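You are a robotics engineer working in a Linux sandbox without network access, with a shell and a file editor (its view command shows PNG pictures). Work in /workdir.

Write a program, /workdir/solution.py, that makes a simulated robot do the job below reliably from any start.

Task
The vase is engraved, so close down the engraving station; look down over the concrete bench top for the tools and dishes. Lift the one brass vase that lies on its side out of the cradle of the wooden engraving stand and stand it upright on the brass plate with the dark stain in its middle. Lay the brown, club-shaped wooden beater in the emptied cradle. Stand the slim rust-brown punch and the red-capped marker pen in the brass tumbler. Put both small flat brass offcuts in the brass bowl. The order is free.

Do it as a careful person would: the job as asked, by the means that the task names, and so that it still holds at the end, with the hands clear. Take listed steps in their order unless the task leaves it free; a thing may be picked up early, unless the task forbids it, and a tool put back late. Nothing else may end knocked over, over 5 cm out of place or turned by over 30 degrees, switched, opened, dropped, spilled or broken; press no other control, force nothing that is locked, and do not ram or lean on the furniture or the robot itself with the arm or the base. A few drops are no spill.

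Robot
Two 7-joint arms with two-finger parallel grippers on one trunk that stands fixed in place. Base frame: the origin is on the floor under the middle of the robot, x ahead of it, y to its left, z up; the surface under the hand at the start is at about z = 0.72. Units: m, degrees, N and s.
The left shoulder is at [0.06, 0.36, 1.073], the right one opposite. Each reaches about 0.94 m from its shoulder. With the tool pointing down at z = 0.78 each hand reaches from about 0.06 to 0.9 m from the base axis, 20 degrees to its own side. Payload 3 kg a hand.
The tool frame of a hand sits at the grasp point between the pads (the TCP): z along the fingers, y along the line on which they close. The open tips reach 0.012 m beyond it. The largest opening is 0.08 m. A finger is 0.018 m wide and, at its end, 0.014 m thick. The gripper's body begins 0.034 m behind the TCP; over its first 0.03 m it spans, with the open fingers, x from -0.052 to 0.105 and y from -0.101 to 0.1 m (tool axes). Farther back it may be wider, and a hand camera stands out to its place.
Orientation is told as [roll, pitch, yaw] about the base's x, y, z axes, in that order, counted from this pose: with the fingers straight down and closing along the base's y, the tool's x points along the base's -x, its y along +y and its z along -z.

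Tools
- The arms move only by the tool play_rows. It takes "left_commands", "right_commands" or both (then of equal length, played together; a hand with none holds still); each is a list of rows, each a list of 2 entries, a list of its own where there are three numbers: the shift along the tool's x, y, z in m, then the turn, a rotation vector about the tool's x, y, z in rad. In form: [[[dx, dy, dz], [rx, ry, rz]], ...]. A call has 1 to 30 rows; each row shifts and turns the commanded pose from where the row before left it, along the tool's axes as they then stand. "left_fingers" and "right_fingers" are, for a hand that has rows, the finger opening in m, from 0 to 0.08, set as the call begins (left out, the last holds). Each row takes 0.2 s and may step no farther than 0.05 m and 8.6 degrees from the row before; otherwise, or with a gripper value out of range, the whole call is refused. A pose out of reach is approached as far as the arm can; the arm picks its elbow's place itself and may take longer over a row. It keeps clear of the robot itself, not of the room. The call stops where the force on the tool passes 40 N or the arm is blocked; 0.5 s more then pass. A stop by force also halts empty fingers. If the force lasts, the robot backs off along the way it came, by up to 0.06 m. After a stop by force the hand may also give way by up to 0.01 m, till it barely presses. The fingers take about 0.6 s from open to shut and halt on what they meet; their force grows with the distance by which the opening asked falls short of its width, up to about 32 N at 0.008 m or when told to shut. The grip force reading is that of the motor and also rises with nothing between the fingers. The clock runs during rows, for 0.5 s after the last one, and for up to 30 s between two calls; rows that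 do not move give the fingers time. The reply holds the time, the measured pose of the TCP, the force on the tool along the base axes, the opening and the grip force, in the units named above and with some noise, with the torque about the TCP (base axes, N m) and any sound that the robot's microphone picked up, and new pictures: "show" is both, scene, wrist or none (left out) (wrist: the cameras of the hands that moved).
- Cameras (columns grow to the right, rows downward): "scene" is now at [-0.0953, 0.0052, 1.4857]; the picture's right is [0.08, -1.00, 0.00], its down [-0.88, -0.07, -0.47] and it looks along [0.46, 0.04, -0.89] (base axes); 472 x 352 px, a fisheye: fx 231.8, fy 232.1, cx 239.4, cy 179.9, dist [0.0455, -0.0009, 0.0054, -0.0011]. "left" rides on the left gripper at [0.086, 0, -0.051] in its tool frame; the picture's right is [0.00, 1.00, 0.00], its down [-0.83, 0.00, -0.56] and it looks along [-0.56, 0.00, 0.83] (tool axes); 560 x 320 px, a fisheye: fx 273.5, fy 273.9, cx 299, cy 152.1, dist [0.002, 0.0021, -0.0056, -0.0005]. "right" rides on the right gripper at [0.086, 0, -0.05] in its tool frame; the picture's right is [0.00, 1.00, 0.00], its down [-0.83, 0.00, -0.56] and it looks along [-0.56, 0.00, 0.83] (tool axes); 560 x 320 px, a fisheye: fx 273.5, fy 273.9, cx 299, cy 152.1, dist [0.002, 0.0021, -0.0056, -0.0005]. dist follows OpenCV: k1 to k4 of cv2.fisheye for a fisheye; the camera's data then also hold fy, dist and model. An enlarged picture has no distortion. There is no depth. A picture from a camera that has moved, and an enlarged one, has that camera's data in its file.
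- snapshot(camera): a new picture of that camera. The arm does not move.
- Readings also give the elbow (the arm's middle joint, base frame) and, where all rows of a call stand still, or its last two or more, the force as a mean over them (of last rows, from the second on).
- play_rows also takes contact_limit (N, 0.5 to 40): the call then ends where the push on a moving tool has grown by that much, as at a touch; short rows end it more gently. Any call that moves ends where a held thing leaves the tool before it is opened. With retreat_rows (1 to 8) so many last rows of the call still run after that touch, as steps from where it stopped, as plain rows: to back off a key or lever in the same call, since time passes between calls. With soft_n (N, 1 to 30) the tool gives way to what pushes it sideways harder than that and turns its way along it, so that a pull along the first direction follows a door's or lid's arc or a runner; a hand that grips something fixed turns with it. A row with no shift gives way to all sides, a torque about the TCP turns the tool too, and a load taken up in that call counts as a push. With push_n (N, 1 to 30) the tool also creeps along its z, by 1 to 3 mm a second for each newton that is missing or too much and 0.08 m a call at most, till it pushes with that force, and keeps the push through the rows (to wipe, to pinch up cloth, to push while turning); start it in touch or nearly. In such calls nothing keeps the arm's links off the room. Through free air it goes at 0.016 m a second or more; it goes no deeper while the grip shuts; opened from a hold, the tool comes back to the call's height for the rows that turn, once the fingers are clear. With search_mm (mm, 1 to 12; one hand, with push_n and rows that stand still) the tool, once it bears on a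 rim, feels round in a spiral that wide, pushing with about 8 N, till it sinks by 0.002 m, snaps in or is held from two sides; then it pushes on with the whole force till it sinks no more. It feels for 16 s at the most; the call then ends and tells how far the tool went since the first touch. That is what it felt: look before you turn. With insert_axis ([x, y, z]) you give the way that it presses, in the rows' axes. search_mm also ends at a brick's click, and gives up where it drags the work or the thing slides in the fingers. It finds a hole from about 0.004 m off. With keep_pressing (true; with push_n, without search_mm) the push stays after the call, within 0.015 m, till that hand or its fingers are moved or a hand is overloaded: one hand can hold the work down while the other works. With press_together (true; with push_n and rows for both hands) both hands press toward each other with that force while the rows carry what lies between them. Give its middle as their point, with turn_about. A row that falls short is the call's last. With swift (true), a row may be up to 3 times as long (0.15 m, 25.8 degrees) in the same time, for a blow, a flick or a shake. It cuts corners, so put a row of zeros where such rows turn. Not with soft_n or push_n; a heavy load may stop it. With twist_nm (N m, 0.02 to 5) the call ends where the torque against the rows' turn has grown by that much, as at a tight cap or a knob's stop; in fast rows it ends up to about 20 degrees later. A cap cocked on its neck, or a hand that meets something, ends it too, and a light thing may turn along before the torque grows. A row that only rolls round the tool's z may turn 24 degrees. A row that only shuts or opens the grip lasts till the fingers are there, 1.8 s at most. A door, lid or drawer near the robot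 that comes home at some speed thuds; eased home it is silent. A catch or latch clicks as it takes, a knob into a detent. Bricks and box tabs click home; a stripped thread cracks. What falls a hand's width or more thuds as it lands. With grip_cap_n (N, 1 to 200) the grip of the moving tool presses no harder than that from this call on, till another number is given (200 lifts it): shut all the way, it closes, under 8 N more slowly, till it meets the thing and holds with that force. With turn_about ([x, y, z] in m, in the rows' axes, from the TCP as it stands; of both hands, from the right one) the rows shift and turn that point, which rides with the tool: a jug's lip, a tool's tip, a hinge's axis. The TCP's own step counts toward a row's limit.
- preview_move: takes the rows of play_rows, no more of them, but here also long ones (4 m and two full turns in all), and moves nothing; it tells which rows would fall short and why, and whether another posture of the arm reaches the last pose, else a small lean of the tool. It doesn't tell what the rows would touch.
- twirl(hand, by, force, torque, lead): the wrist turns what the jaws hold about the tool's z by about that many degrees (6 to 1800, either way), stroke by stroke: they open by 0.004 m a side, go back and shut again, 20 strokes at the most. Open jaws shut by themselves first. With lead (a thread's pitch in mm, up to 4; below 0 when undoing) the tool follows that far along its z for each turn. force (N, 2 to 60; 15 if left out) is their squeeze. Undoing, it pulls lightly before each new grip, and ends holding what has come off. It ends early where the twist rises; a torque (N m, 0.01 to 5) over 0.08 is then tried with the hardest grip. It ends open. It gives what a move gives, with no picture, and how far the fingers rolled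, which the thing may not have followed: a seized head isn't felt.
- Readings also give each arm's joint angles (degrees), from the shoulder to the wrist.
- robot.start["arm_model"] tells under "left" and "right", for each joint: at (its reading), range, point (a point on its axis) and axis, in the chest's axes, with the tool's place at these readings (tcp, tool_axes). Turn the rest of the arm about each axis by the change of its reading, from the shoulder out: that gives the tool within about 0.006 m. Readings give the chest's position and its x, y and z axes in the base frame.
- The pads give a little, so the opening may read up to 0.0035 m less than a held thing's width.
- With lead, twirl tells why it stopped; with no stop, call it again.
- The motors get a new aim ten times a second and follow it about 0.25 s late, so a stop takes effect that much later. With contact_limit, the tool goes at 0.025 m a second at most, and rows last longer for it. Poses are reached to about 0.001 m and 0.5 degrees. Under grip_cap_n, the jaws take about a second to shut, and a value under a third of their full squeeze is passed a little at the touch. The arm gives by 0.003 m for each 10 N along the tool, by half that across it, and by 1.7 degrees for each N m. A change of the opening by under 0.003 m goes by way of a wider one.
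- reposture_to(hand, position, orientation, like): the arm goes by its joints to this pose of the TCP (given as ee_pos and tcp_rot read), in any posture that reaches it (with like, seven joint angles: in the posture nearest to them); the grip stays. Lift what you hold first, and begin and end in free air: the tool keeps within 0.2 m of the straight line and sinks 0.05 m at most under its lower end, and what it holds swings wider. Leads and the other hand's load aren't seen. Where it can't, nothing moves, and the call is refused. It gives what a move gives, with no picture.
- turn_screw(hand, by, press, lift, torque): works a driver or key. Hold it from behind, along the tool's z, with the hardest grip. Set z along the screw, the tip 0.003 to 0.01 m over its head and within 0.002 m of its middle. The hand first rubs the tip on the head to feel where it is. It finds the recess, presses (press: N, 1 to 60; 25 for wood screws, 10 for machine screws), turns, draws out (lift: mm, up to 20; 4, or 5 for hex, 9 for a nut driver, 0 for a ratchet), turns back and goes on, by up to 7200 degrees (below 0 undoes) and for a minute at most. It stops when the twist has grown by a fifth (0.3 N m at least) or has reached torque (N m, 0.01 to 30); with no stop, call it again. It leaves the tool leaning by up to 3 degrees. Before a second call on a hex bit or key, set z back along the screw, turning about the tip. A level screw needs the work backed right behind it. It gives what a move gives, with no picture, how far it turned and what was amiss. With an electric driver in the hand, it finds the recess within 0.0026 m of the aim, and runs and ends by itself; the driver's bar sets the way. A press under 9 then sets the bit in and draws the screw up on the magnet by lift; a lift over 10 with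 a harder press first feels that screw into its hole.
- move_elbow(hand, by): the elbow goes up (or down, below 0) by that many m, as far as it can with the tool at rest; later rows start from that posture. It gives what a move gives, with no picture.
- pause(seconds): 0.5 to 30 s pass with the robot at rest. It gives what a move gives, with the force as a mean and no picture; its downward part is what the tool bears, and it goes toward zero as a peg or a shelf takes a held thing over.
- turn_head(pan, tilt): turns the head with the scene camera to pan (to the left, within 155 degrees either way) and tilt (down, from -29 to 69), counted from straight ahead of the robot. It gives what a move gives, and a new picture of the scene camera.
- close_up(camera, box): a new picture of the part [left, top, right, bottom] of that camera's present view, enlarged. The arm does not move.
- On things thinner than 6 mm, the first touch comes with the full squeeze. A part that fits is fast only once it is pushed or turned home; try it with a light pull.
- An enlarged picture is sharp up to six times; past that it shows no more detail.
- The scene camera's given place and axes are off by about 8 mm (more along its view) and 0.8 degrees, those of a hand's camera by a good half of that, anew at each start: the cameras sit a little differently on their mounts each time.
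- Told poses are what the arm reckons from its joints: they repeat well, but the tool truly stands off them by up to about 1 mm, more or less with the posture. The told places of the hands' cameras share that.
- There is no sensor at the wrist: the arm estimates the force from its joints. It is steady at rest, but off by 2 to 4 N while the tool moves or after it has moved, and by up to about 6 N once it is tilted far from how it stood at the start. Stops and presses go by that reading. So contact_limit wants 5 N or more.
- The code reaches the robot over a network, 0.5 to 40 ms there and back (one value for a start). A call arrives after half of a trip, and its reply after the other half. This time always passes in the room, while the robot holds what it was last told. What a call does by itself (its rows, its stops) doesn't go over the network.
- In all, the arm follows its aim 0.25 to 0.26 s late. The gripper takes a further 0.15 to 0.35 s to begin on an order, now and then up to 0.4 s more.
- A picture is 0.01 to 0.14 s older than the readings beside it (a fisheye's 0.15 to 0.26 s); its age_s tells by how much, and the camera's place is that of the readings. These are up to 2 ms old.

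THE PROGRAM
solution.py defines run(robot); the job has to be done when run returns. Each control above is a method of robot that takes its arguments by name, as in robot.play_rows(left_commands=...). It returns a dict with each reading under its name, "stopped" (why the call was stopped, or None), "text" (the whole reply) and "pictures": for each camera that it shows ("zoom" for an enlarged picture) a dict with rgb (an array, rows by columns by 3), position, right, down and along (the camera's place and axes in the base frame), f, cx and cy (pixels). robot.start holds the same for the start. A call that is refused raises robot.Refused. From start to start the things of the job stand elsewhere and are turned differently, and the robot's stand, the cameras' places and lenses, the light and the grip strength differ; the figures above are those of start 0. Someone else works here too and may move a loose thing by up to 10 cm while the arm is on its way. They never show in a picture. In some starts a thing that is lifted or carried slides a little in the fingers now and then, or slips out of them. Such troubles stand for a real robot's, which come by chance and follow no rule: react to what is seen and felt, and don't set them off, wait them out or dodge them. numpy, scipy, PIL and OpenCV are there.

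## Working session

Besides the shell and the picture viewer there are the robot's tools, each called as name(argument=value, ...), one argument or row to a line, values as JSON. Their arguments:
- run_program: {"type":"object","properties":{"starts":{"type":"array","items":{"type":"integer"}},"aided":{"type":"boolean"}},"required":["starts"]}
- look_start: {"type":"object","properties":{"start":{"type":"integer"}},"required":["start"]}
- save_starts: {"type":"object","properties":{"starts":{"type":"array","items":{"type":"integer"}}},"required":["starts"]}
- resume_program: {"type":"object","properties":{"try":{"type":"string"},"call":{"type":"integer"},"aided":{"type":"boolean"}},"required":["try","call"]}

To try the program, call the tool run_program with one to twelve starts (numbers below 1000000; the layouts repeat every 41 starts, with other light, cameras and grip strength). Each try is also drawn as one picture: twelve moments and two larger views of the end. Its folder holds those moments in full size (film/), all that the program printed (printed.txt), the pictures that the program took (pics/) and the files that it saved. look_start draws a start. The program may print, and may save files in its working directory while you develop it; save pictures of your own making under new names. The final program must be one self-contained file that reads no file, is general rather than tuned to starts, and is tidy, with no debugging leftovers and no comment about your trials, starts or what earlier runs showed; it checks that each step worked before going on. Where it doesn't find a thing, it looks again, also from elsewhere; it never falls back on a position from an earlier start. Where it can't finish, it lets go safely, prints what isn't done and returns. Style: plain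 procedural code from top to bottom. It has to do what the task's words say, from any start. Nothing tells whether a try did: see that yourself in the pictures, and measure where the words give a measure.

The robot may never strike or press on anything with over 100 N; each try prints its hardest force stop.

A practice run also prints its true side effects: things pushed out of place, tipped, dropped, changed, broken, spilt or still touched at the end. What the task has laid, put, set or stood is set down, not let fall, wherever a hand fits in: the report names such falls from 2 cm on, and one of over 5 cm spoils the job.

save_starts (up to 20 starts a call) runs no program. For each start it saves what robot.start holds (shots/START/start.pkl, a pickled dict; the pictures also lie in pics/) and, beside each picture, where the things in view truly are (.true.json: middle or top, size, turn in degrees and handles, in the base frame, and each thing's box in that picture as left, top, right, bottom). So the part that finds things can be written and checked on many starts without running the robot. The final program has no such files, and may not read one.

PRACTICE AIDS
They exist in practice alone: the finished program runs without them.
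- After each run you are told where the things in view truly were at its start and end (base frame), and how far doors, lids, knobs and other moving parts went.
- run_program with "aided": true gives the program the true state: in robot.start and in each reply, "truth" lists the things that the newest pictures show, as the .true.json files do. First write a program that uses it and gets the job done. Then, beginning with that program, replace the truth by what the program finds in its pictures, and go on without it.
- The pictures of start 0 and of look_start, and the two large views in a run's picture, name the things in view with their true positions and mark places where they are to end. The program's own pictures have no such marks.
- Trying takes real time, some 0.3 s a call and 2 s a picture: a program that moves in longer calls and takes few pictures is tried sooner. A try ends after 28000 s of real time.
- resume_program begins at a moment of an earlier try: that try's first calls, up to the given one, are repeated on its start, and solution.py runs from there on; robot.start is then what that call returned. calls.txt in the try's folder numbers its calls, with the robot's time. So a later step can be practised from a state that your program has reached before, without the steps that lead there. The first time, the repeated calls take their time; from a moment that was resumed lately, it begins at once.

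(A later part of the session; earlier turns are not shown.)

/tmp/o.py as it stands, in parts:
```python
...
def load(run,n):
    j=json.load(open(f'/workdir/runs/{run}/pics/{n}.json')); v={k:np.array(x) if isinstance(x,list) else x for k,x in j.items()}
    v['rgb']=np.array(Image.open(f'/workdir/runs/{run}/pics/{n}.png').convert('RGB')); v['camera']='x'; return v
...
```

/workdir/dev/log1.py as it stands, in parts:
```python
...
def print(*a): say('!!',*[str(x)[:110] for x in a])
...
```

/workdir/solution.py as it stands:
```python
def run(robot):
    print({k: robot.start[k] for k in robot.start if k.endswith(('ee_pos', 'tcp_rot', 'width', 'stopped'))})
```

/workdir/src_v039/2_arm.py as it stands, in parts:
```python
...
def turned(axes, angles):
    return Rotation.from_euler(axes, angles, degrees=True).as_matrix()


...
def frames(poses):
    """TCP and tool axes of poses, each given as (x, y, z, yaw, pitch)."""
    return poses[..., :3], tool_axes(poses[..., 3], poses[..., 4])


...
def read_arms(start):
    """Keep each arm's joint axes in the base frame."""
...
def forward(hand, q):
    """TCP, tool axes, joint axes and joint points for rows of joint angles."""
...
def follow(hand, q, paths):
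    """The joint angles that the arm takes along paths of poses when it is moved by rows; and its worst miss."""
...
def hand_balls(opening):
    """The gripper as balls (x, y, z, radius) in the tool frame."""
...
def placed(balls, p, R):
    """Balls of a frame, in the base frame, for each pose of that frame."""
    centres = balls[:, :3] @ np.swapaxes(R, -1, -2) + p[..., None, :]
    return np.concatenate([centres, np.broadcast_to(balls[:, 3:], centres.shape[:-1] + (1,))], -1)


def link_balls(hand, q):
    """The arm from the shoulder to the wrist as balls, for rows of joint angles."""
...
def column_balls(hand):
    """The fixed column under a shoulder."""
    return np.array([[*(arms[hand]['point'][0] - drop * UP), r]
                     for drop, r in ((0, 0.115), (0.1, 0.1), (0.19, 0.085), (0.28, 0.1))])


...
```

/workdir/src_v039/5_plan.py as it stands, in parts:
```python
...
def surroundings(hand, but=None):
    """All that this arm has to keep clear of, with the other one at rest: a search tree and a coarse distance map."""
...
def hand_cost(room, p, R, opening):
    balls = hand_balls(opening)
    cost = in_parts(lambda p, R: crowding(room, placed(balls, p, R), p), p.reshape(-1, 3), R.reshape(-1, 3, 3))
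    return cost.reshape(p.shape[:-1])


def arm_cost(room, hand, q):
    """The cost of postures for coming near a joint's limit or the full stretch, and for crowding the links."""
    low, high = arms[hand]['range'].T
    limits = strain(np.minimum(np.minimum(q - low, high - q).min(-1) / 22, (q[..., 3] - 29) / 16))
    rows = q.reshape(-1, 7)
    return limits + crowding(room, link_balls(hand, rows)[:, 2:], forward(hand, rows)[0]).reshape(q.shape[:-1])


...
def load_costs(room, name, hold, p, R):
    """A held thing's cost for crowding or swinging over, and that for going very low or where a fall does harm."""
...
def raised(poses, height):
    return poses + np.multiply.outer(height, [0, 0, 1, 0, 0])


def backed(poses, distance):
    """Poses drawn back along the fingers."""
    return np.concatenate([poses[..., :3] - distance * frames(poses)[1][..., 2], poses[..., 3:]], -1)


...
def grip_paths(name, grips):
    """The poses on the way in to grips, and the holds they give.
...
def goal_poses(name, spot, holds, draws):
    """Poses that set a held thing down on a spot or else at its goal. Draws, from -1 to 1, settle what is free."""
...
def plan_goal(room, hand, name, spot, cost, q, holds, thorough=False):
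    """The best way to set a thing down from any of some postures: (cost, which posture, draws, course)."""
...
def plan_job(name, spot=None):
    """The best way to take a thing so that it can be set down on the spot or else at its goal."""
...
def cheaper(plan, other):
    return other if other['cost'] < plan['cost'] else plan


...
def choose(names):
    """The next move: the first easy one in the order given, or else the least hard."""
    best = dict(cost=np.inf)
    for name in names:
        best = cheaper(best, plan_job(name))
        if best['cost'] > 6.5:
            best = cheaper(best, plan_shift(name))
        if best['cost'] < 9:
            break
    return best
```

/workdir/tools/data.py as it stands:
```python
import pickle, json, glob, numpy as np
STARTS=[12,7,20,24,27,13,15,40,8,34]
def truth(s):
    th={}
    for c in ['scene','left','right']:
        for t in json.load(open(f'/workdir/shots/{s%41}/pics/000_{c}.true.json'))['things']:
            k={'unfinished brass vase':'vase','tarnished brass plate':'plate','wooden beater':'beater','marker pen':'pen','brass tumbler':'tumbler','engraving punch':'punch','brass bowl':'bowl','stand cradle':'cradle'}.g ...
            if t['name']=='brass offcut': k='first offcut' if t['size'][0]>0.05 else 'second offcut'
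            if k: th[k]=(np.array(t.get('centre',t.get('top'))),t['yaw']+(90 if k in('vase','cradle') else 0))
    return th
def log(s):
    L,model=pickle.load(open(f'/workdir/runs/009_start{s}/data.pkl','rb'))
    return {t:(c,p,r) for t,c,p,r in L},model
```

resume_program(
  try="runs/039_start283",
  call=222,
  aided=true,
)

```text
start 283: the program ran to its end; ended at 467 s after 0 calls; force stops 1, the hardest at 40 N; side effects: none; picture: runs/041_start283/film.png
truly, at the start (base frame, m): unfinished brass vase middle [0.777, 0.26, 1.067], turned -77.0 degrees; tarnished brass plate middle [0.545, -0.072, 0.73], turned 96.0 degrees; wooden beater middle [0.503, 0.465, 0.736], turned -6.0 degrees; stand cradle top [0.777, 0.26, 1.03], turned -77.0 degrees; marker pen middle [0.224, 0.246, 0.729], turned -104.0 degrees; brass tumbler middle [0.383, 0.123, 0.768], turned 150.0 degrees; engraving stand middle [0.782, 0.257, 0.889], turned -90.0 degrees; engraving punch middle [0.291, 0.207, 0.724], turned -91.0 degrees; brass offcut middle [0.4, -0.116, 0.724], turned 47.0 degrees; brass bowl middle [0.27, -0.13, 0.745], turned 174.0 degrees; brass offcut middle [0.251, -0.236, 0.724], turned 65.0 degrees; rail nut middle [0.734, 0.18, 1.019], turned to 0.0 degrees (shut 0.0, open 1440.0)
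truly, at the end (base frame, m): unfinished brass vase middle [0.392, -0.166, 0.759], turned -169.0 degrees; tarnished brass plate middle [0.545, -0.072, 0.73], turned 96.0 degrees; wooden beater middle [0.503, 0.465, 0.736], turned -6.0 degrees; stand cradle top [0.777, 0.26, 1.03], turned -77.0 degrees; marker pen middle [0.391, 0.108, 0.791], turned -65.0 degrees; brass tumbler middle [0.383, 0.123, 0.768], turned 150.0 degrees; engraving stand middle [0.782, 0.257, 0.889], turned -90.0 degrees; brass offcut middle [0.269, -0.129, 0.739], turned -99.0 degrees; brass bowl middle [0.27, -0.13, 0.745], turned 174.0 degrees; brass offcut middle [0.27, -0.128, 0.731], turned 74.0 degrees; rail nut middle [0.734, 0.18, 1.019], turned to 0.0 degrees (shut 0.0, open 1440.0); torn sachet corner middle [0.588, -0.3, 0.721], its own corners [[0.573, -0.292, 0.721], [0.582, -0.311, 0.72], [0.6, -0.311, 0.721], [0.597, -0.287, 0.721]], 100% lying open; empty sachet middle [0.512, -0.347, 0.721], its own corners [[0.512, -0.309, 0.722], [0.505, -0.39, 0.721], [0.549, -0.339, 0.72], [0.549, -0.339, 0.72]], 100% lying open
truly, parts that move: rail nut turns from 0 (shut) to 1440 (open) degrees: 0 at the start, 0 to 0 on the way, 0 at the end
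{'stopped': None, 'left_ee_pos': [0.3305, 0.6201, 1.25], 'left_tcp_rot': [-0.2, -21.9, -72.2], 'left_width': 0.0573, 'right_ee_pos': [0.5433, -0.0739, 0.973], 'right_tcp_rot': [0.5, -61.4, 98.9], 'right_width': 0.0}
```

```bash
cd /workdir && cp dev/final_039.py solution.py; cat tools/plan1.py; cat tools/plan2.py; cat tools/lib.py
```

```text
exec(open('/workdir/tools/lib.py').read())
L,_=data.log(12)
def setup(s):
    st=pickle.load(open(f'/workdir/shots/{s}/start.pkl','rb')); read_arms(st); now.update(L['H'][2]); things.clear(); done.clear()
    for h in SIDE: rests[h]=dict(posture=joints(h),balls=body_balls(h))
    for n,(c,a) in data.truth(s).items():
        c=c.copy()
        if n in SHAPES and n!='vase': c[2]=BENCH+SHAPES[n][1]
        things[n]=(c,turned('z',a))
import sys; A=sys.argv[:]; sys.argv=['x','[]']
exec(open('/workdir/tools/plan1.py').read().split("if __name__")[0])
NO_WAY=60
np.set_printoptions(precision=2)
def explain(n,p):
    c,hand,q,g,way=p; room=surroundings(hand,but=n); P,H=grip_poses(n,*g[:,None]); o,w=GRIPS[n][:2]
    path=between(way[None],(3,12,12,4,2)); course,miss=follow(hand,q[None],path)
    jc=joint_cost(hand,course)[0]
    print('  %.1f'%c,hand,g,'pickhand %.1f'%max(hand_cost(room,raised(P,h),o)[0] for h in (0,.05,.1)),'pickjoint %.1f arm %.1f'%(joint_cost(hand,q),arm_cost(room,hand,q[None])[0]),np.round(q).astype(int))
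    print('   goalhand',hand_cost(room,way[3:],w+.014),'joint %.1f@%d'%(jc.max(),jc.argmax()),np.round(course[0,jc.argmax()]).astype(int),'miss %.1f'%(3000*miss[0]),'load %.1f'%load_cost(room,n,H[:,None],path[:,2:27]).max(),'arm %.1f'%arm_cost(room,hand,course).max(),'hand %.1f'%hand_cost(room,path[:,:29],w).max(),'len %.1f'%(np.abs(np.diff(way,axis=0))@[1,1,2,.002,.002]).sum(),'goal',way[4])
for job in A[1:]:
    s,n=job.split(':'); setup(int(s)); print(job,{k[:4]:np.round(things[k][0][:2],2).tolist()+[round(heading(k))] for k in {n,'cradle','tumbler','plate',GOALS[n]}})
    if n=='beater': 
        things['vase']=(things['plate'][0]*[1,1,0]+[0,0,0.875],turned('y',90))
    p=plan_job(n)
    if p: explain(n,p)
import glob, sys
sys.path.insert(0,'/workdir/tools')
for _f in sorted(glob.glob('/workdir/src/*.py')): exec(compile(open(_f).read(),_f,'exec'))
import data, pickle, time, json
from PIL import Image
np.set_printoptions(precision=3,suppress=True,linewidth=200)
```

```bash
cd /workdir && python - <<'E'
from PIL import Image
import glob
fs=sorted(glob.glob('/workdir/runs/039_start283/film/*.png'))
print([f.split('/')[-1] for f in fs])
ps=sorted(glob.glob('/workdir/runs/039_start283/pics/*.png'))
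print(len(ps),[f.split('/')[-1] for f in ps[52:90]])
E
```

```text
['00_0s.png', '01_43s.png', '02_79s.png', '03_95s.png', '04_129s.png', '05_153s.png', '06_206s.png', '07_244s.png', '08_339s.png', '09_414s.png', '10_529s.png', '11_567s.png']
102 ['166_zoom.png', '167_right.png', '173_zoom.png', '174_zoom.png', '175_right.png', '179_zoom.png', '180_zoom.png', '181_right.png', '189_zoom.png', '190_left.png', '191_zoom.png', '208_zoom.png', '209_left.png', '210_zoom.png', '225_zoom.png', '226_zoom.png', '227_right.png', '230_zoom.png', '231_zoom.png', '232_right.png', '236_zoom.png', '237_zoom.png', '238_right.png', '253_zoom.png', '254_zoom.png', '255_right.png', '260_zoom.png', '261_zoom.png', '262_right.png', '266_zoom.png', '267_zoom.png', '268_right.png', '276_zoom.png', '277_left.png', '278_zoom.png', '291_zoom.png', '292_left.png', '293_zoom.png']
```

```bash
cd /workdir && cat > tools/vaseplan.py <<'E'
"""vaseplan.py layouts repeats: direct cost of the vase move with the small things done"""
import sys
exec(open('/workdir/tools/lib.py').read())
import pickle
L,_=data.log(12)
def setup(s):
    st=pickle.load(open(f'/workdir/shots/{s}/start.pkl','rb')); read_arms(st); things.clear(); done.clear()
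    for h,sd in SIDE.items():
        q=np.array([11.2,-40.9,-44.7,117.5,-6.0,97.6,-97.7]); p,R,_,_=forward(h,q)
        rests[h]=dict(posture=q,balls=np.vstack([column_balls(h),link_balls(h,q)[0],placed(hand_balls(.04),p[0],R[0])]))
    for n,(c,a) in data.truth(s).items():
        c=c.copy()
        if n in SHAPES and n!='vase': c[2]=BENCH+SHAPES[n][1]
        things[n]=(c,turned('z',a))
    for n in ('first offcut','second offcut','punch'): things.pop(n,None)
    things['pen']=(things['tumbler'][0]*[1,1,0]+[0,0,.792],turned('y',80))
if __name__=='__main__':
  for s in eval(sys.argv[1]):
    setup(s); t=time.time()
    ps=[plan_job('vase') for _ in range(int(sys.argv[2]))]
    print(s,things['cradle'][0][:2],things['plate'][0][:2],' '.join('%.1f%s'%(p['cost'],p.get('hand','-')[0]) for p in ps),'%.0fs'%(time.time()-t),flush=True)
E
(timeout 550 python tools/vaseplan.py "range(0,21)" 3 > /tmp/v1.txt 2>&1 &) ; timeout 550 python tools/vaseplan.py "range(21,41)" 3 > /tmp/v2.txt 2>&1; sleep 15; cat /tmp/v1.txt /tmp/v2.txt
python - <<'E'
from PIL import Image
import glob
fs=[glob.glob(f'/workdir/runs/039_start283/pics/{n}_*.png')[0] for n in (208,225,226,230,231,236,237,238,253,260)]
o=Image.new('RGB',(5*280,560))
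for i,f in enumerate(fs):
    im=Image.open(f).convert('RGB'); im.thumbnail((280,280)); o.paste(im,(i%5*280,i//5*280))
o.save('/tmp/b.png')
E
```

```text
0 [0.827 0.16 ] [ 0.475 -0.037] 3.7l 3.0l 3.2l 13s
1 [0.827 0.26 ] [ 0.566 -0.034] 3.8l 4.2l 4.4l 13s
2 [0.777 0.11 ] [ 0.546 -0.15 ] 2.2r 2.2r 1.9r 13s
3 [0.777 0.11 ] [ 0.5   -0.161] 2.2r 2.4r 2.0r 20s
4 [0.777 0.21 ] [ 0.47 -0.02] 5.3l 4.3l 5.7l 12s
5 [0.777 0.11 ] [ 0.47 -0.12] 2.0r 2.0r 2.1r 20s
6 [0.777 0.21 ] [ 0.521 -0.041] 6.9l 6.9l 7.7l 18s
7 [0.777 0.11 ] [ 0.47 -0.12] 2.1r 2.4r 2.2r 20s
8 [0.877 0.21 ] [ 0.61  -0.168] 3.3l 3.1l 3.5l 12s
9 [0.777 0.31 ] [0.47 0.08] 2.7l 2.7l 2.8l 7s
10 [0.777 0.21 ] [ 0.47 -0.02] 4.6l 4.7l 4.9l 14s
11 [0.827 0.26 ] [ 0.486 -0.045] 3.1l 2.9l 2.6l 13s
12 [0.827 0.16 ] [ 0.52 -0.07] 4.9l 5.1l 5.1l 14s
13 [ 0.827 -0.04 ] [ 0.52 -0.27] 1.7r 1.6r 1.9r 21s
14 [0.777 0.21 ] [ 0.47 -0.02] 5.2l 5.0l 5.2l 13s
15 [0.777 0.41 ] [0.47 0.18] 2.4l 2.1l 2.0l 6s
16 [0.827 0.11 ] [ 0.522 -0.17 ] 4.4l 3.5l 4.0l 14s
17 [0.827 0.11 ] [ 0.505 -0.193] 3.0l 3.9l 3.6l 13s
18 [0.777 0.21 ] [ 0.491 -0.086] 3.2l 4.1l 4.2l 14s
19 [0.827 0.16 ] [ 0.52 -0.07] 5.3l 4.8l 5.7l 15s
20 [0.777 0.11 ] [ 0.536 -0.191] 2.4r 2.2r 1.9r 16s
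21 [0.827 0.16 ] [ 0.52 -0.07] 5.3l 5.3l 4.6l 14s
22 [0.877 0.21 ] [ 0.57 -0.02] 4.8l 4.4l 4.3l 17s
23 [0.777 0.21 ] [0.423 0.045] 2.3l 2.2l 2.4l 6s
24 [0.827 0.06 ] [ 0.501 -0.257] 2.5r 2.5r 2.3r 13s
25 [0.777 0.11 ] [ 0.455 -0.199] 2.1r 1.9r 2.3r 14s
26 [0.777 0.21 ] [ 0.47 -0.02] 4.5l 5.1l 5.6l 14s
27 [0.777 0.31 ] [0.532 0.054] 6.3l 6.0l 5.7l 12s
28 [0.877 0.21 ] [ 0.565 -0.158] 3.1l 3.0l 3.2l 13s
29 [0.777 0.31 ] [0.523 0.054] 5.7l 5.4l 5.8l 13s
30 [0.777 0.11 ] [ 0.492 -0.18 ] 1.9r 2.0r 2.0r 16s
31 [0.777 0.11 ] [ 0.47 -0.12] 2.0r 2.2r 1.9r 21s
32 [0.777 0.21 ] [0.435 0.001] 3.7l 3.5l 3.0l 13s
33 [0.827 0.16 ] [ 0.571 -0.133] 4.3l 3.8l 4.5l 14s
34 [0.777 0.21 ] [ 0.476 -0.117] 3.3l 3.2l 2.7l 12s
35 [0.777 0.11 ] [ 0.47 -0.12] 2.1r 1.9r 2.3r 20s
36 [0.777 0.11 ] [ 0.47 -0.12] 2.1r 2.3r 2.3r 20s
37 [0.777 0.26 ] [ 0.545 -0.072] 4.0l 4.8l 5.0l 13s
38 [0.777 0.11 ] [ 0.47 -0.12] 2.2r 2.0r 2.2r 20s
39 [0.777 0.21 ] [ 0.508 -0.057] 6.0l 6.7l 6.4l 14s
40 [0.777 0.41 ] [0.474 0.099] 2.7l 2.9l 2.7l 8s
```

View /tmp/b.png

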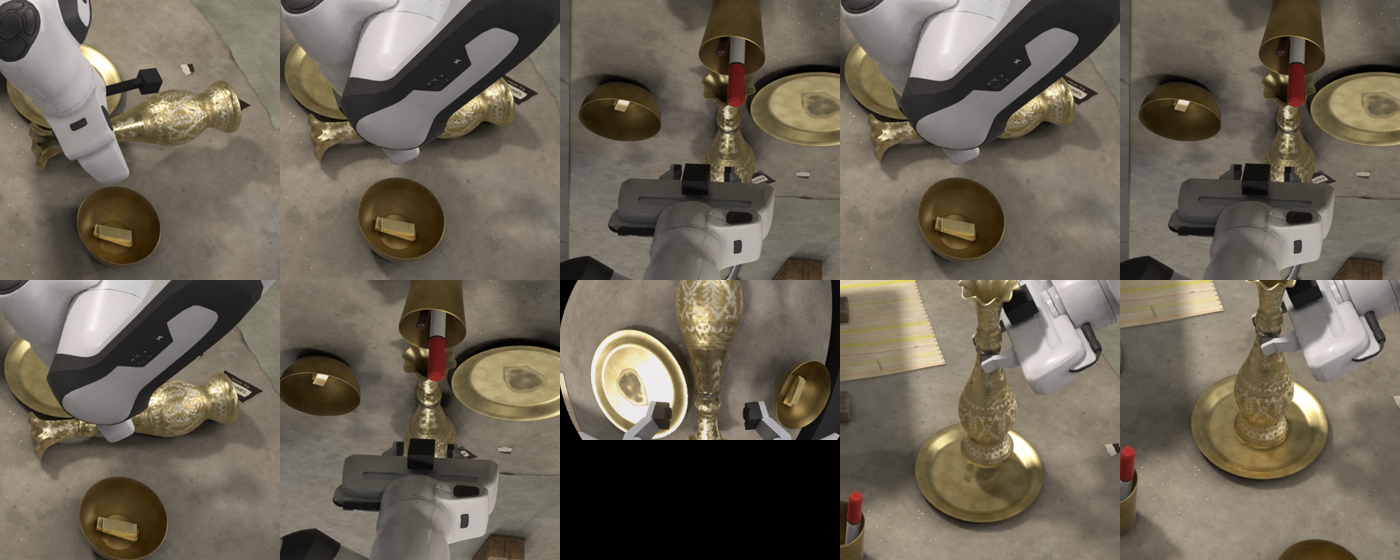

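```bash
cd /workdir && cat > /tmp/vb.py <<'E'
import sys
A=sys.argv[:]
exec(open('/workdir/tools/vaseplan.py').read().split("if __name__")[0])
for s in eval(A[1]):
    setup(s)
    for rep in range(3):
        p=plan_job('vase'); h=p['hand']; room=surroundings(h,but='vase')
        (path,),(hold,)=grip_paths('vase',p['grip'][None])
        course,_=follow(h,p['posture'][None],path[None,1:]); allq=np.vstack([p['posture'][None],course[0]])
        lo,hi=arms[h]['range'].T
        marg=lambda q:np.minimum(q-lo,hi-q).min()
        cost,_,draws,c=plan_goal(room,h,'vase',None,np.zeros(1),p['posture'][None],hold[None],True)
        P,R,_,_=forward(h,c)
        gp=goal_poses('vase',None,hold[None],draws[None]); paths=np.stack([raised(gp,.025),gp,backed(gp,.07)],1)
        c2,_=follow(h,c[-1:],paths); gq=np.vstack([c[-1:],c2[0]])
        print(s,h,'plan %.1f lean %.0f | pick hand %.1f arm %.1f marg %.0f | thorough %.1f route: arm %.1f hand %.1f load %.1f marg %.0f len %.2f| goal hand %.1f arm %.1f marg %.0f q4 %.0f'%(p['cost'],p['grip'][1],hand_cost(room,*frames(path),.06).max(),arm_cost(room,h,allq).max(),marg(allq),cost,arm_cost(room,h,c).max(),hand_cost(room,P,R,.033).max(),load_costs(room,'vase',hold,P,R)[0].max(),marg(c),np.linalg.norm(np.diff(c,axis=0)*LEVERS,axis=1).sum(),hand_cost(room,*frames(paths),.047).max(),arm_cost(room,h,gq).max(),marg(gq),gq[:,3].min()),flush=True)
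E
(timeout 500 python /tmp/vb.py "[6,27,29]" > /tmp/v1.txt 2>&1 &) ; timeout 500 python /tmp/vb.py "[39,37,4]" > /tmp/v2.txt 2>&1; sleep 10; cat /tmp/v1.txt /tmp/v2.txt
```

```text
6 left plan 7.1 lean 25 | pick hand 0.0 arm 0.0 marg 67 | thorough 5.7 route: arm 0.1 hand 1.2 load 1.4 marg 19 len 1.71| goal hand 1.2 arm 0.8 marg 13 q4 134
6 left plan 6.4 lean 25 | pick hand 0.0 arm 0.0 marg 64 | thorough 6.0 route: arm 1.0 hand 0.0 load 1.4 marg 15 len 1.60| goal hand 0.0 arm 1.3 marg 10 q4 57
6 left plan 6.1 lean 25 | pick hand 0.0 arm 0.0 marg 41 | thorough 5.3 route: arm 1.7 hand 0.0 load 1.4 marg 12 len 1.19| goal hand 0.0 arm 2.0 marg 8 q4 64
27 left plan 5.2 lean 25 | pick hand 0.0 arm 0.0 marg 50 | thorough 4.7 route: arm 1.4 hand 0.0 load 1.4 marg 16 len 1.57| goal hand 0.0 arm 1.4 marg 12 q4 76
27 left plan 5.1 lean 25 | pick hand 0.0 arm 0.0 marg 51 | thorough 4.5 route: arm 0.6 hand 0.0 load 1.4 marg 17 len 1.59| goal hand 0.0 arm 0.9 marg 11 q4 71
27 left plan 5.1 lean 25 | pick hand 0.0 arm 0.0 marg 41 | thorough 4.1 route: arm 0.9 hand 0.0 load 1.4 marg 17 len 1.33| goal hand 0.0 arm 1.0 marg 12 q4 73
29 left plan 5.6 lean 25 | pick hand 0.0 arm 0.0 marg 59 | thorough 4.7 route: arm 1.4 hand 0.0 load 1.4 marg 9 len 1.03| goal hand 0.0 arm 2.1 marg 7 q4 72
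29 left plan 6.9 lean 25 | pick hand 0.0 arm 0.0 marg 53 | thorough 4.7 route: arm 1.0 hand 0.0 load 1.4 marg 11 len 1.15| goal hand 0.0 arm 1.7 marg 8 q4 67
29 left plan 5.2 lean 25 | pick hand 0.0 arm 0.0 marg 48 | thorough 5.1 route: arm 1.6 hand 0.0 load 1.4 marg 18 len 1.58| goal hand 0.0 arm 1.6 marg 12 q4 74
39 left plan 5.3 lean 25 | pick hand 0.0 arm 0.0 marg 67 | thorough 4.5 route: arm 0.2 hand 0.0 load 1.4 marg 18 len 1.68| goal hand 0.0 arm 0.7 marg 13 q4 134
39 left plan 6.7 lean 25 | pick hand 0.0 arm 0.0 marg 69 | thorough 4.7 route: arm 0.3 hand 0.0 load 1.4 marg 17 len 1.78| goal hand 0.0 arm 0.9 marg 12 q4 133
39 left plan 5.9 lean 25 | pick hand 0.0 arm 0.0 marg 70 | thorough 4.5 route: arm 0.2 hand 0.0 load 1.4 marg 18 len 1.41| goal hand 0.0 arm 1.2 marg 10 q4 132
37 left plan 5.7 lean 25 | pick hand 0.0 arm 0.0 marg 61 | thorough 4.8 route: arm 1.4 hand 0.0 load 1.4 marg 14 len 1.73| goal hand 0.0 arm 1.4 marg 12 q4 71
37 left plan 4.6 lean 25 | pick hand 0.0 arm 0.0 marg 62 | thorough 4.1 route: arm 0.2 hand 0.0 load 1.4 marg 19 len 1.59| goal hand 0.0 arm 0.7 marg 13 q4 125
37 left plan 5.9 lean 25 | pick hand 0.0 arm 0.0 marg 58 | thorough 4.5 route: arm 0.8 hand 0.0 load 1.4 marg 18 len 1.53| goal hand 0.0 arm 0.8 marg 14 q4 61
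4 left plan 4.8 lean 25 | pick hand 0.0 arm 0.0 marg 62 | thorough 3.6 route: arm 0.0 hand 0.9 load 1.4 marg 22 len 1.20| goal hand 0.9 arm 0.3 marg 17 q4 137
4 left plan 4.8 lean 25 | pick hand 0.0 arm 0.0 marg 67 | thorough 3.8 route: arm 0.1 hand 1.1 load 1.4 marg 26 len 1.19| goal hand 1.2 arm 0.1 marg 20 q4 137
4 left plan 4.9 lean 25 | pick hand 0.0 arm 0.0 marg 69 | thorough 3.6 route: arm 0.0 hand 0.9 load 1.4 marg 23 len 1.13| goal hand 0.9 arm 0.2 marg 18 q4 137
```

```bash
cd /workdir && python - <<'E'
p='src/5_plan.py'
s=open(p).read()
old=s[s.index("        best = cheaper(best, plan_job(name))\n        if best['cost'] > 6.5"):s.index("        if best['cost'] < 9:")]
new='''        easy = 9 if name == 'vase' else 6.5   # laid on the bench, the vase may roll
        for planner in (plan_job, plan_job, plan_shift):
            if best['cost'] >= easy:
                best = cheaper(best, planner(name))
'''
s=s.replace(old,new)
open(p,'w').write(s)
E
cat src/*.py > solution.py && awk 'length>120' solution.py; python -c "import ast;ast.parse(open('solution.py').read())"; diff dev/final_039.py solution.py; cp solution.py dev/final_042.py; cp -r src src_v042
```

```text
908,910c908,911
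<         best = cheaper(best, plan_job(name))
<         if best['cost'] > 6.5:
<             best = cheaper(best, plan_shift(name))
---
>         easy = 9 if name == 'vase' else 6.5   # laid on the bench, the vase may roll
>         for planner in (plan_job, plan_job, plan_shift):
>             if best['cost'] >= easy:
>                 best = cheaper(best, planner(name))
```

run_program(
  starts=[291,292,293,294,295,296,314,316,324,326],
  aided=false,
)

```text
start 291: the program ran to its end; ended at 578 s after 284 calls; force stops 0; side effects: none; picture: runs/042_start291/film.png
truly, at the start (base frame, m): unfinished brass vase middle [0.777, 0.21, 1.067], turned -77.0 degrees; tarnished brass plate middle [0.47, -0.02, 0.73], turned -90.0 degrees; wooden beater middle [0.459, 0.43, 0.736], turned -6.0 degrees; stand cradle top [0.777, 0.21, 1.03], turned -77.0 degrees; marker pen middle [0.215, 0.136, 0.729], turned -96.0 degrees; brass tumbler middle [0.335, 0.289, 0.768], turned 3.0 degrees; engraving stand middle [0.782, 0.207, 0.889], turned -90.0 degrees; engraving punch middle [0.291, 0.157, 0.724], turned -91.0 degrees; brass offcut middle [0.284, 0.034, 0.724], turned 123.0 degrees; brass bowl middle [0.258, -0.247, 0.745], turned -134.0 degrees; brass offcut middle [0.345, -0.402, 0.724], turned -150.0 degrees; rail nut middle [0.734, 0.13, 1.019], turned to 0.0 degrees (shut 0.0, open 1440.0)
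truly, at the end (base frame, m): unfinished brass vase middle [0.466, -0.021, 0.875], turned 48.0 degrees; tarnished brass plate middle [0.47, -0.02, 0.73], turned -90.0 degrees; wooden beater middle [0.782, 0.21, 1.06], turned -167.0 degrees; stand cradle top [0.777, 0.21, 1.03], turned -77.0 degrees; marker pen middle [0.347, 0.296, 0.791], turned 120.0 degrees; brass tumbler middle [0.335, 0.289, 0.768], turned 3.0 degrees; engraving stand middle [0.782, 0.207, 0.889], turned -90.0 degrees; brass offcut middle [0.261, -0.245, 0.74], turned 33.0 degrees; brass bowl middle [0.258, -0.247, 0.745], turned -134.0 degrees; brass offcut middle [0.256, -0.247, 0.732], turned -148.0 degrees; finished brass vase middle [0.437, 0.731, 0.878], turned -65.0 degrees
truly, parts that move: rail nut turns from 0 (shut) to 1440 (open) degrees: 0 at the start, 0 to 0 on the way, 0 at the end; washer slides from 0 (shut) to 6 (open) mm: -0 at the start, -0 to -0 on the way, -0 at the end; rail nut turns from 0 (shut) to 1440 (open) degrees: 0 at the start, 0 to 0 on the way, 0 at the end; rail nut turns from 0 (shut) to 1440 (open) degrees: 0 at the start, 0 to 0 on the way, 0 at the end

start 292: the program ran to its end; ended at 481 s after 245 calls; force stops 0; side effects: none; picture: runs/042_start292/film.png
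truly, at the start (base frame, m): unfinished brass vase middle [0.777, 0.11, 1.067], turned -77.0 degrees; tarnished brass plate middle [0.47, -0.12, 0.73], turned -90.0 degrees; wooden beater middle [0.444, 0.317, 0.736], turned -162.0 degrees; stand cradle top [0.777, 0.11, 1.03], turned -77.0 degrees; marker pen middle [0.238, 0.246, 0.729], turned -89.0 degrees; brass tumbler middle [0.411, 0.07, 0.768], turned 162.0 degrees; engraving stand middle [0.782, 0.107, 0.889], turned -90.0 degrees; engraving punch middle [0.291, 0.057, 0.724], turned -91.0 degrees; brass offcut middle [0.216, -0.062, 0.724], turned -55.0 degrees; brass bowl middle [0.322, -0.41, 0.745], turned -72.0 degrees; brass offcut middle [0.394, -0.276, 0.724], turned -30.0 degrees; rail nut middle [0.734, 0.03, 1.019], turned to 0.0 degrees (shut 0.0, open 1440.0)
truly, at the end (base frame, m): unfinished brass vase middle [0.47, -0.117, 0.875], turned -108.0 degrees; tarnished brass plate middle [0.47, -0.12, 0.73], turned -90.0 degrees; wooden beater middle [0.779, 0.109, 1.06], turned 13.0 degrees; stand cradle top [0.777, 0.11, 1.03], turned -77.0 degrees; marker pen middle [0.415, 0.048, 0.795], turned -94.0 degrees; brass tumbler middle [0.411, 0.07, 0.768], turned 162.0 degrees; engraving stand middle [0.782, 0.107, 0.889], turned -90.0 degrees; brass offcut middle [0.325, -0.415, 0.738], turned 106.0 degrees; brass bowl middle [0.322, -0.41, 0.745], turned -72.0 degrees; brass offcut middle [0.32, -0.409, 0.731], turned -28.0 degrees; finished brass vase middle [0.437, 0.631, 0.878], turned -65.0 degrees
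truly, parts that move: rail nut turns from 0 (shut) to 1440 (open) degrees: 0 at the start, 0 to 0 on the way, 0 at the end; washer slides from 0 (shut) to 6 (open) mm: -0 at the start, -0 to -0 on the way, -0 at the end; rail nut turns from 0 (shut) to 1440 (open) degrees: 0 at the start, 0 to 0 on the way, 0 at the end; rail nut turns from 0 (shut) to 1440 (open) degrees: 0 at the start, 0 to 0 on the way, 0 at the end

start 293: the program ran to its end; ended at 559 s after 271 calls; force stops 0; side effects: none; picture: runs/042_start293/film.png
truly, at the start (base frame, m): unfinished brass vase middle [0.777, 0.211, 1.067], turned -77.0 degrees; tarnished brass plate middle [0.521, -0.041, 0.73], turned -2.0 degrees; wooden beater middle [0.43, 0.39, 0.736], turned 0.0 degrees; stand cradle top [0.777, 0.21, 1.03], turned -77.0 degrees; marker pen middle [0.351, 0.303, 0.729], turned -10.0 degrees; brass tumbler middle [0.407, 0.194, 0.768], turned -167.0 degrees; engraving stand middle [0.782, 0.207, 0.889], turned -90.0 degrees; engraving punch middle [0.291, 0.158, 0.724], turned -91.0 degrees; brass offcut middle [0.233, -0.091, 0.724], turned -102.0 degrees; brass bowl middle [0.324, -0.303, 0.745], turned 173.0 degrees; brass offcut middle [0.359, -0.124, 0.724], turned -116.0 degrees; rail nut middle [0.734, 0.13, 1.019], turned to 0.0 degrees (shut 0.0, open 1440.0)
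truly, at the end (base frame, m): unfinished brass vase middle [0.52, -0.041, 0.875], turned 77.0 degrees; tarnished brass plate middle [0.521, -0.041, 0.73], turned -2.0 degrees; wooden beater middle [0.781, 0.211, 1.06], turned -167.0 degrees; marker pen middle [0.411, 0.18, 0.791], turned 76.0 degrees; brass tumbler middle [0.407, 0.194, 0.768], turned -167.0 degrees; engraving stand middle [0.782, 0.207, 0.889], turned -90.0 degrees; brass offcut middle [0.323, -0.303, 0.74], turned -2.0 degrees; brass bowl middle [0.324, -0.303, 0.745], turned 173.0 degrees; brass offcut middle [0.321, -0.302, 0.732], turned -169.0 degrees; finished brass vase middle [0.437, 0.731, 0.878], turned -65.0 degrees
truly, parts that move: rail nut turns from 0 (shut) to 1440 (open) degrees: 0 at the start, 0 to 0 on the way, 0 at the end; washer slides from 0 (shut) to 6 (open) mm: -0 at the start, -0 to -0 on the way, -0 at the end; rail nut turns from 0 (shut) to 1440 (open) degrees: 0 at the start, 0 to 0 on the way, 0 at the end; rail nut turns from 0 (shut) to 1440 (open) degrees: 0 at the start, 0 to 0 on the way, 0 at the end

start 294: the program ran to its end; ended at 457 s after 244 calls; force stops 0; side effects: none; picture: runs/042_start294/film.png
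truly, at the start (base frame, m): unfinished brass vase middle [0.777, 0.11, 1.067], turned -77.0 degrees; tarnished brass plate middle [0.47, -0.12, 0.73], turned -90.0 degrees; wooden beater middle [0.452, 0.318, 0.736], turned -170.0 degrees; stand cradle top [0.777, 0.11, 1.03], turned -77.0 degrees; marker pen middle [0.259, 0.194, 0.729], turned 49.0 degrees; brass tumbler middle [0.367, 0.05, 0.768], turned -18.0 degrees; engraving stand middle [0.782, 0.107, 0.889], turned -90.0 degrees; engraving punch middle [0.291, 0.057, 0.724], turned -91.0 degrees; brass offcut middle [0.453, -0.275, 0.724], turned -43.0 degrees; brass bowl middle [0.35, -0.483, 0.745], turned -58.0 degrees; brass offcut middle [0.432, -0.349, 0.724], turned 103.0 degrees; rail nut middle [0.734, 0.03, 1.019], turned to 0.0 degrees (shut 0.0, open 1440.0)
truly, at the end (base frame, m): unfinished brass vase middle [0.471, -0.116, 0.875], turned -110.0 degrees; tarnished brass plate middle [0.47, -0.12, 0.73], turned -90.0 degrees; wooden beater middle [0.755, 0.104, 1.065], turned -167.0 degrees; stand cradle top [0.777, 0.11, 1.03], turned -77.0 degrees; marker pen middle [0.375, 0.03, 0.792], turned 119.0 degrees; brass tumbler middle [0.367, 0.05, 0.768], turned -18.0 degrees; engraving stand middle [0.782, 0.107, 0.889], turned -90.0 degrees; engraving punch middle [0.353, 0.065, 0.78], turned -64.0 degrees; brass offcut middle [0.351, -0.479, 0.739], turned -31.0 degrees; brass bowl middle [0.35, -0.483, 0.745], turned -58.0 degrees; brass offcut middle [0.347, -0.483, 0.731], turned 173.0 degrees; finished brass vase middle [0.437, 0.631, 0.878], turned -65.0 degrees
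truly, parts that move: rail nut turns from 0 (shut) to 1440 (open) degrees: 0 at the start, 0 to 0 on the way, 0 at the end; washer slides from 0 (shut) to 6 (open) mm: -0 at the start, -0 to -0 on the way, -0 at the end; rail nut turns from 0 (shut) to 1440 (open) degrees: 0 at the start, 0 to 0 on the way, 0 at the end; rail nut turns from 0 (shut) to 1440 (open) degrees: 0 at the start, 0 to 0 on the way, 0 at the end

start 295: the program ran to its end; ended at 560 s after 273 calls; force stops 0; side effects: none; picture: runs/042_start295/film.png
truly, at the start (base frame, m): unfinished brass vase middle [0.877, 0.21, 1.067], turned -77.0 degrees; tarnished brass plate middle [0.61, -0.168, 0.73], turned 3.0 degrees; wooden beater middle [0.53, 0.39, 0.736], turned 0.0 degrees; stand cradle top [0.877, 0.21, 1.03], turned -77.0 degrees; marker pen middle [0.487, 0.185, 0.729], turned 175.0 degrees; brass tumbler middle [0.492, 0.282, 0.768], turned 119.0 degrees; engraving stand middle [0.882, 0.207, 0.889], turned -90.0 degrees; engraving punch middle [0.391, 0.157, 0.724], turned -91.0 degrees; brass offcut middle [0.563, 0.11, 0.724], turned 34.0 degrees; brass bowl middle [0.384, -0.24, 0.745], turned -47.0 degrees; brass offcut middle [0.525, -0.362, 0.724], turned -145.0 degrees
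truly, at the end (base frame, m): unfinished brass vase middle [0.606, -0.168, 0.875], turned 36.0 degrees; tarnished brass plate middle [0.61, -0.168, 0.73], turned 3.0 degrees; wooden beater middle [0.868, 0.207, 1.062], turned 13.0 degrees; stand cradle top [0.877, 0.209, 1.03], turned -77.0 degrees; marker pen middle [0.499, 0.262, 0.792], turned -88.0 degrees; brass tumbler middle [0.492, 0.282, 0.768], turned 119.0 degrees; engraving stand middle [0.882, 0.206, 0.889], turned -90.0 degrees; brass offcut middle [0.388, -0.24, 0.738], turned 16.0 degrees; brass bowl middle [0.384, -0.24, 0.745], turned -47.0 degrees; brass offcut middle [0.382, -0.24, 0.731], turned 177.0 degrees
truly, parts that move: washer slides from 0 (shut) to 6 (open) mm: -0 at the start, -0 to -0 on the way, 0 at the end; rail nut turns from 0 (shut) to 1440 (open) degrees: 0 at the start, 0 to 0 on the way, 0 at the end; rail nut turns from 0 (shut) to 1440 (open) degrees: 0 at the start, 0 to 0 on the way, 0 at the end; rail nut turns from 0 (shut) to 1440 (open) degrees: 0 at the start, 0 to 0 on the way, 0 at the end

start 296: the program ran to its end; ended at 579 s after 274 calls; force stops 0; side effects: none; picture: runs/042_start296/film.png
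truly, at the start (base frame, m): unfinished brass vase middle [0.777, 0.31, 1.067], turned -77.0 degrees; tarnished brass plate middle [0.47, 0.08, 0.73], turned -90.0 degrees; wooden beater middle [0.43, 0.49, 0.736], turned 0.0 degrees; stand cradle top [0.777, 0.31, 1.03], turned -77.0 degrees; marker pen middle [0.325, 0.221, 0.729], turned -86.0 degrees; brass tumbler middle [0.318, 0.375, 0.768], turned 82.0 degrees; engraving stand middle [0.782, 0.307, 0.889], turned -90.0 degrees; engraving punch middle [0.291, 0.257, 0.724], turned -91.0 degrees; brass offcut middle [0.226, -0.032, 0.724], turned 6.0 degrees; brass bowl middle [0.366, -0.116, 0.745], turned -11.0 degrees; brass offcut middle [0.273, -0.236, 0.724], turned -178.0 degrees; rail nut middle [0.734, 0.23, 1.019], turned to 0.0 degrees (shut 0.0, open 1440.0)
truly, at the end (base frame, m): unfinished brass vase middle [0.471, 0.08, 0.875], turned -160.0 degrees; tarnished brass plate middle [0.47, 0.08, 0.73], turned -90.0 degrees; wooden beater middle [0.792, 0.313, 1.057], turned -167.0 degrees; stand cradle top [0.777, 0.31, 1.03], turned -77.0 degrees; marker pen middle [0.328, 0.355, 0.792], turned -68.0 degrees; brass tumbler middle [0.318, 0.375, 0.768], turned 82.0 degrees; engraving stand middle [0.782, 0.307, 0.889], turned -90.0 degrees; engraving punch middle [0.31, 0.395, 0.78], turned -49.0 degrees; brass offcut middle [0.368, -0.114, 0.739], turned 18.0 degrees; brass bowl middle [0.366, -0.116, 0.745], turned -11.0 degrees
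truly, parts that move: rail nut turns from 0 (shut) to 1440 (open) degrees: 0 at the start, 0 to 0 on the way, 0 at the end; washer slides from 0 (shut) to 6 (open) mm: -0 at the start, -0 to -0 on the way, -0 at the end; rail nut turns from 0 (shut) to 1440 (open) degrees: 0 at the start, 0 to 0 on the way, 0 at the end; rail nut turns from 0 (shut) to 1440 (open) degrees: 0 at the start, 0 to 0 on the way, 0 at the end

start 314: the program ran to its end; ended at 788 s after 364 calls; force stops 0; side effects: none; picture: runs/042_start314/film.png
truly, at the start (base frame, m): unfinished brass vase middle [0.777, 0.31, 1.067], turned -77.0 degrees; tarnished brass plate middle [0.532, 0.054, 0.73], turned 170.0 degrees; wooden beater middle [0.492, 0.335, 0.736], turned -81.0 degrees; stand cradle top [0.777, 0.31, 1.03], turned -77.0 degrees; marker pen middle [0.334, 0.435, 0.729], turned 6.0 degrees; brass tumbler middle [0.394, 0.35, 0.768], turned -94.0 degrees; engraving stand middle [0.782, 0.307, 0.889], turned -90.0 degrees; engraving punch middle [0.291, 0.257, 0.724], turned -91.0 degrees; brass offcut middle [0.227, 0.142, 0.724], turned -88.0 degrees; brass bowl middle [0.253, -0.062, 0.745], turned -119.0 degrees; brass offcut middle [0.297, -0.28, 0.724], turned 146.0 degrees
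truly, at the end (base frame, m): unfinished brass vase middle [0.533, 0.053, 0.875], turned -157.0 degrees; tarnished brass plate middle [0.532, 0.054, 0.73], turned 170.0 degrees; wooden beater middle [0.777, 0.309, 1.06], turned 12.0 degrees; stand cradle top [0.777, 0.31, 1.03], turned -77.0 degrees; marker pen middle [0.385, 0.356, 0.789], turned 134.0 degrees; brass tumbler middle [0.394, 0.35, 0.768], turned -94.0 degrees; engraving stand middle [0.782, 0.307, 0.889], turned -90.0 degrees; brass offcut middle [0.256, -0.067, 0.738], turned -69.0 degrees; brass bowl middle [0.253, -0.062, 0.745], turned -119.0 degrees
truly, parts that move: rail nut turns from 0 (shut) to 1440 (open) degrees: 0 at the start, 0 to 0 on the way, 0 at the end; washer slides from 0 (shut) to 6 (open) mm: -0 at the start, -0 to -0 on the way, -0 at the end; rail nut turns from 0 (shut) to 1440 (open) degrees: 0 at the start, 0 to 0 on the way, 0 at the end; rail nut turns from 0 (shut) to 1440 (open) degrees: 0 at the start, 0 to 0 on the way, 0 at the end
the second offcut is not seen in its place

start 316: the program ran to its end; ended at 544 s after 277 calls; force stops 0; side effects: none; picture: runs/042_start316/film.png
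truly, at the start (base frame, m): unfinished brass vase middle [0.777, 0.31, 1.067], turned -77.0 degrees; tarnished brass plate middle [0.523, 0.054, 0.73], turned -88.0 degrees; wooden beater middle [0.45, 0.545, 0.736], turned -173.0 degrees; stand cradle top [0.777, 0.31, 1.03], turned -77.0 degrees; marker pen middle [0.436, 0.23, 0.729], turned -50.0 degrees; brass tumbler middle [0.434, 0.412, 0.768], turned 103.0 degrees; engraving stand middle [0.782, 0.307, 0.889], turned -90.0 degrees; engraving punch middle [0.291, 0.257, 0.724], turned -91.0 degrees; brass offcut middle [0.357, 0.193, 0.724], turned 111.0 degrees; brass bowl middle [0.271, -0.141, 0.745], turned -152.0 degrees; brass offcut middle [0.409, -0.228, 0.724], turned 177.0 degrees; rail nut middle [0.734, 0.23, 1.019], turned to 0.0 degrees (shut 0.0, open 1440.0)
truly, at the end (base frame, m): unfinished brass vase middle [0.526, 0.055, 0.875], turned -162.0 degrees; tarnished brass plate middle [0.523, 0.054, 0.73], turned -88.0 degrees; wooden beater middle [0.781, 0.31, 1.059], turned 13.0 degrees; stand cradle top [0.777, 0.31, 1.03], turned -77.0 degrees; marker pen middle [0.437, 0.425, 0.789], turned -115.0 degrees; brass tumbler middle [0.434, 0.412, 0.768], turned 103.0 degrees; engraving stand middle [0.782, 0.307, 0.889], turned -90.0 degrees; brass offcut middle [0.273, -0.144, 0.74], turned 103.0 degrees; brass bowl middle [0.271, -0.141, 0.745], turned -152.0 degrees
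truly, parts that move: rail nut turns from 0 (shut) to 1440 (open) degrees: 0 at the start, 0 to 0 on the way, 0 at the end; washer slides from 0 (shut) to 6 (open) mm: -0 at the start, -0 to -0 on the way, -0 at the end; rail nut turns from 0 (shut) to 1440 (open) degrees: 0 at the start, 0 to 0 on the way, 0 at the end; rail nut turns from 0 (shut) to 1440 (open) degrees: 0 at the start, 0 to 0 on the way, 0 at the end
the pen is not in the fingers

start 324: the program ran to its end; ended at 477 s after 245 calls; force stops 0; side effects: none; picture: runs/042_start324/film.png
truly, at the start (base frame, m): unfinished brass vase middle [0.777, 0.261, 1.067], turned -77.0 degrees; tarnished brass plate middle [0.545, -0.072, 0.73], turned 96.0 degrees; wooden beater middle [0.503, 0.465, 0.736], turned -5.0 degrees; stand cradle top [0.777, 0.26, 1.03], turned -77.0 degrees; marker pen middle [0.224, 0.246, 0.729], turned -103.0 degrees; brass tumbler middle [0.383, 0.123, 0.768], turned 150.0 degrees; engraving stand middle [0.782, 0.257, 0.889], turned -90.0 degrees; engraving punch middle [0.291, 0.208, 0.724], turned -91.0 degrees; brass offcut middle [0.4, -0.116, 0.724], turned 47.0 degrees; brass bowl middle [0.27, -0.13, 0.745], turned 174.0 degrees; brass offcut middle [0.251, -0.236, 0.724], turned 66.0 degrees; rail nut middle [0.734, 0.18, 1.019], turned to 0.0 degrees (shut 0.0, open 1440.0)
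truly, at the end (base frame, m): unfinished brass vase middle [0.544, -0.076, 0.875], turned 77.0 degrees; tarnished brass plate middle [0.545, -0.072, 0.73], turned 96.0 degrees; wooden beater middle [0.778, 0.26, 1.06], turned 13.0 degrees; marker pen middle [0.395, 0.106, 0.792], turned -60.0 degrees; brass tumbler middle [0.383, 0.123, 0.768], turned 150.0 degrees; engraving stand middle [0.782, 0.257, 0.889], turned -90.0 degrees; brass offcut middle [0.272, -0.127, 0.74], turned 68.0 degrees; brass bowl middle [0.27, -0.13, 0.745], turned 174.0 degrees
truly, parts that move: rail nut turns from 0 (shut) to 1440 (open) degrees: 0 at the start, 0 to 0 on the way, 0 at the end; washer slides from 0 (shut) to 6 (open) mm: -0 at the start, -0 to -0 on the way, -0 at the end; rail nut turns from 0 (shut) to 1440 (open) degrees: 0 at the start, 0 to 0 on the way, 0 at the end; rail nut turns from 0 (shut) to 1440 (open) degrees: 0 at the start, 0 to 0 on the way, 0 at the end

start 326: the program ran to its end; ended at 575 s after 299 calls; force stops 0; side effects: none; picture: runs/042_start326/film.png
truly, at the start (base frame, m): unfinished brass vase middle [0.777, 0.21, 1.067], turned -77.0 degrees; tarnished brass plate middle [0.508, -0.057, 0.73], turned -3.0 degrees; wooden beater middle [0.515, 0.415, 0.736], turned -163.0 degrees; stand cradle top [0.777, 0.21, 1.03], turned -77.0 degrees; marker pen middle [0.344, 0.241, 0.729], turned 84.0 degrees; brass tumbler middle [0.259, 0.28, 0.768], turned -23.0 degrees; engraving stand middle [0.782, 0.207, 0.889], turned -90.0 degrees; engraving punch middle [0.291, 0.157, 0.724], turned -91.0 degrees; brass offcut middle [0.317, -0.107, 0.724], turned 68.0 degrees; brass bowl middle [0.257, -0.244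, 0.745], turned -116.0 degrees; brass offcut middle [0.384, -0.387, 0.724], turned 49.0 degrees; rail nut middle [0.734, 0.13, 1.019], turned to 0.0 degrees (shut 0.0, open 1440.0)
truly, at the end (base frame, m): unfinished brass vase middle [0.505, -0.055, 0.875], turned 70.0 degrees; tarnished brass plate middle [0.508, -0.057, 0.73], turned -3.0 degrees; wooden beater middle [0.779, 0.21, 1.06], turned -167.0 degrees; stand cradle top [0.777, 0.21, 1.03], turned -77.0 degrees; marker pen middle [0.274, 0.264, 0.792], turned 126.0 degrees; brass tumbler middle [0.259, 0.28, 0.768], turned -23.0 degrees; engraving stand middle [0.782, 0.207, 0.889], turned -90.0 degrees; engraving punch middle [0.246, 0.294, 0.78], turned -54.0 degrees; brass offcut middle [0.258, -0.242, 0.739], turned 136.0 degrees; brass bowl middle [0.257, -0.243, 0.745], turned -116.0 degrees; finished brass vase middle [0.437, 0.731, 0.878], turned -65.0 degrees
truly, parts that move: rail nut turns from 0 (shut) to 1440 (open) degrees: 0 at the start, 0 to 0 on the way, 0 at the end; washer slides from 0 (shut) to 6 (open) mm: -0 at the start, -0 to -0 on the way, -0 at the end; rail nut turns from 0 (shut) to 1440 (open) degrees: 0 at the start, 0 to 0 on the way, 0 at the end; rail nut turns from 0 (shut) to 1440 (open) degrees: 0 at the start, 0 to 0 on the way, 0 at the end
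```

```bash
cd /workdir && python tools/endcheck.py 042 291:.335,.289,.258,-.247 292:.411,.07,.322,-.41 293:.407,.194,.324,-.303 294:.367,.05,.35,-.483 295:.492,.282,.384,-.24 296:.318,.375,.366,-.116 314:.394,.35,.253,-.062 316:.434,.412,.271,-.141 324:.383,.123,.27,-.13 326:.259,.28,.257,-.243
```

```text
(no output)
```

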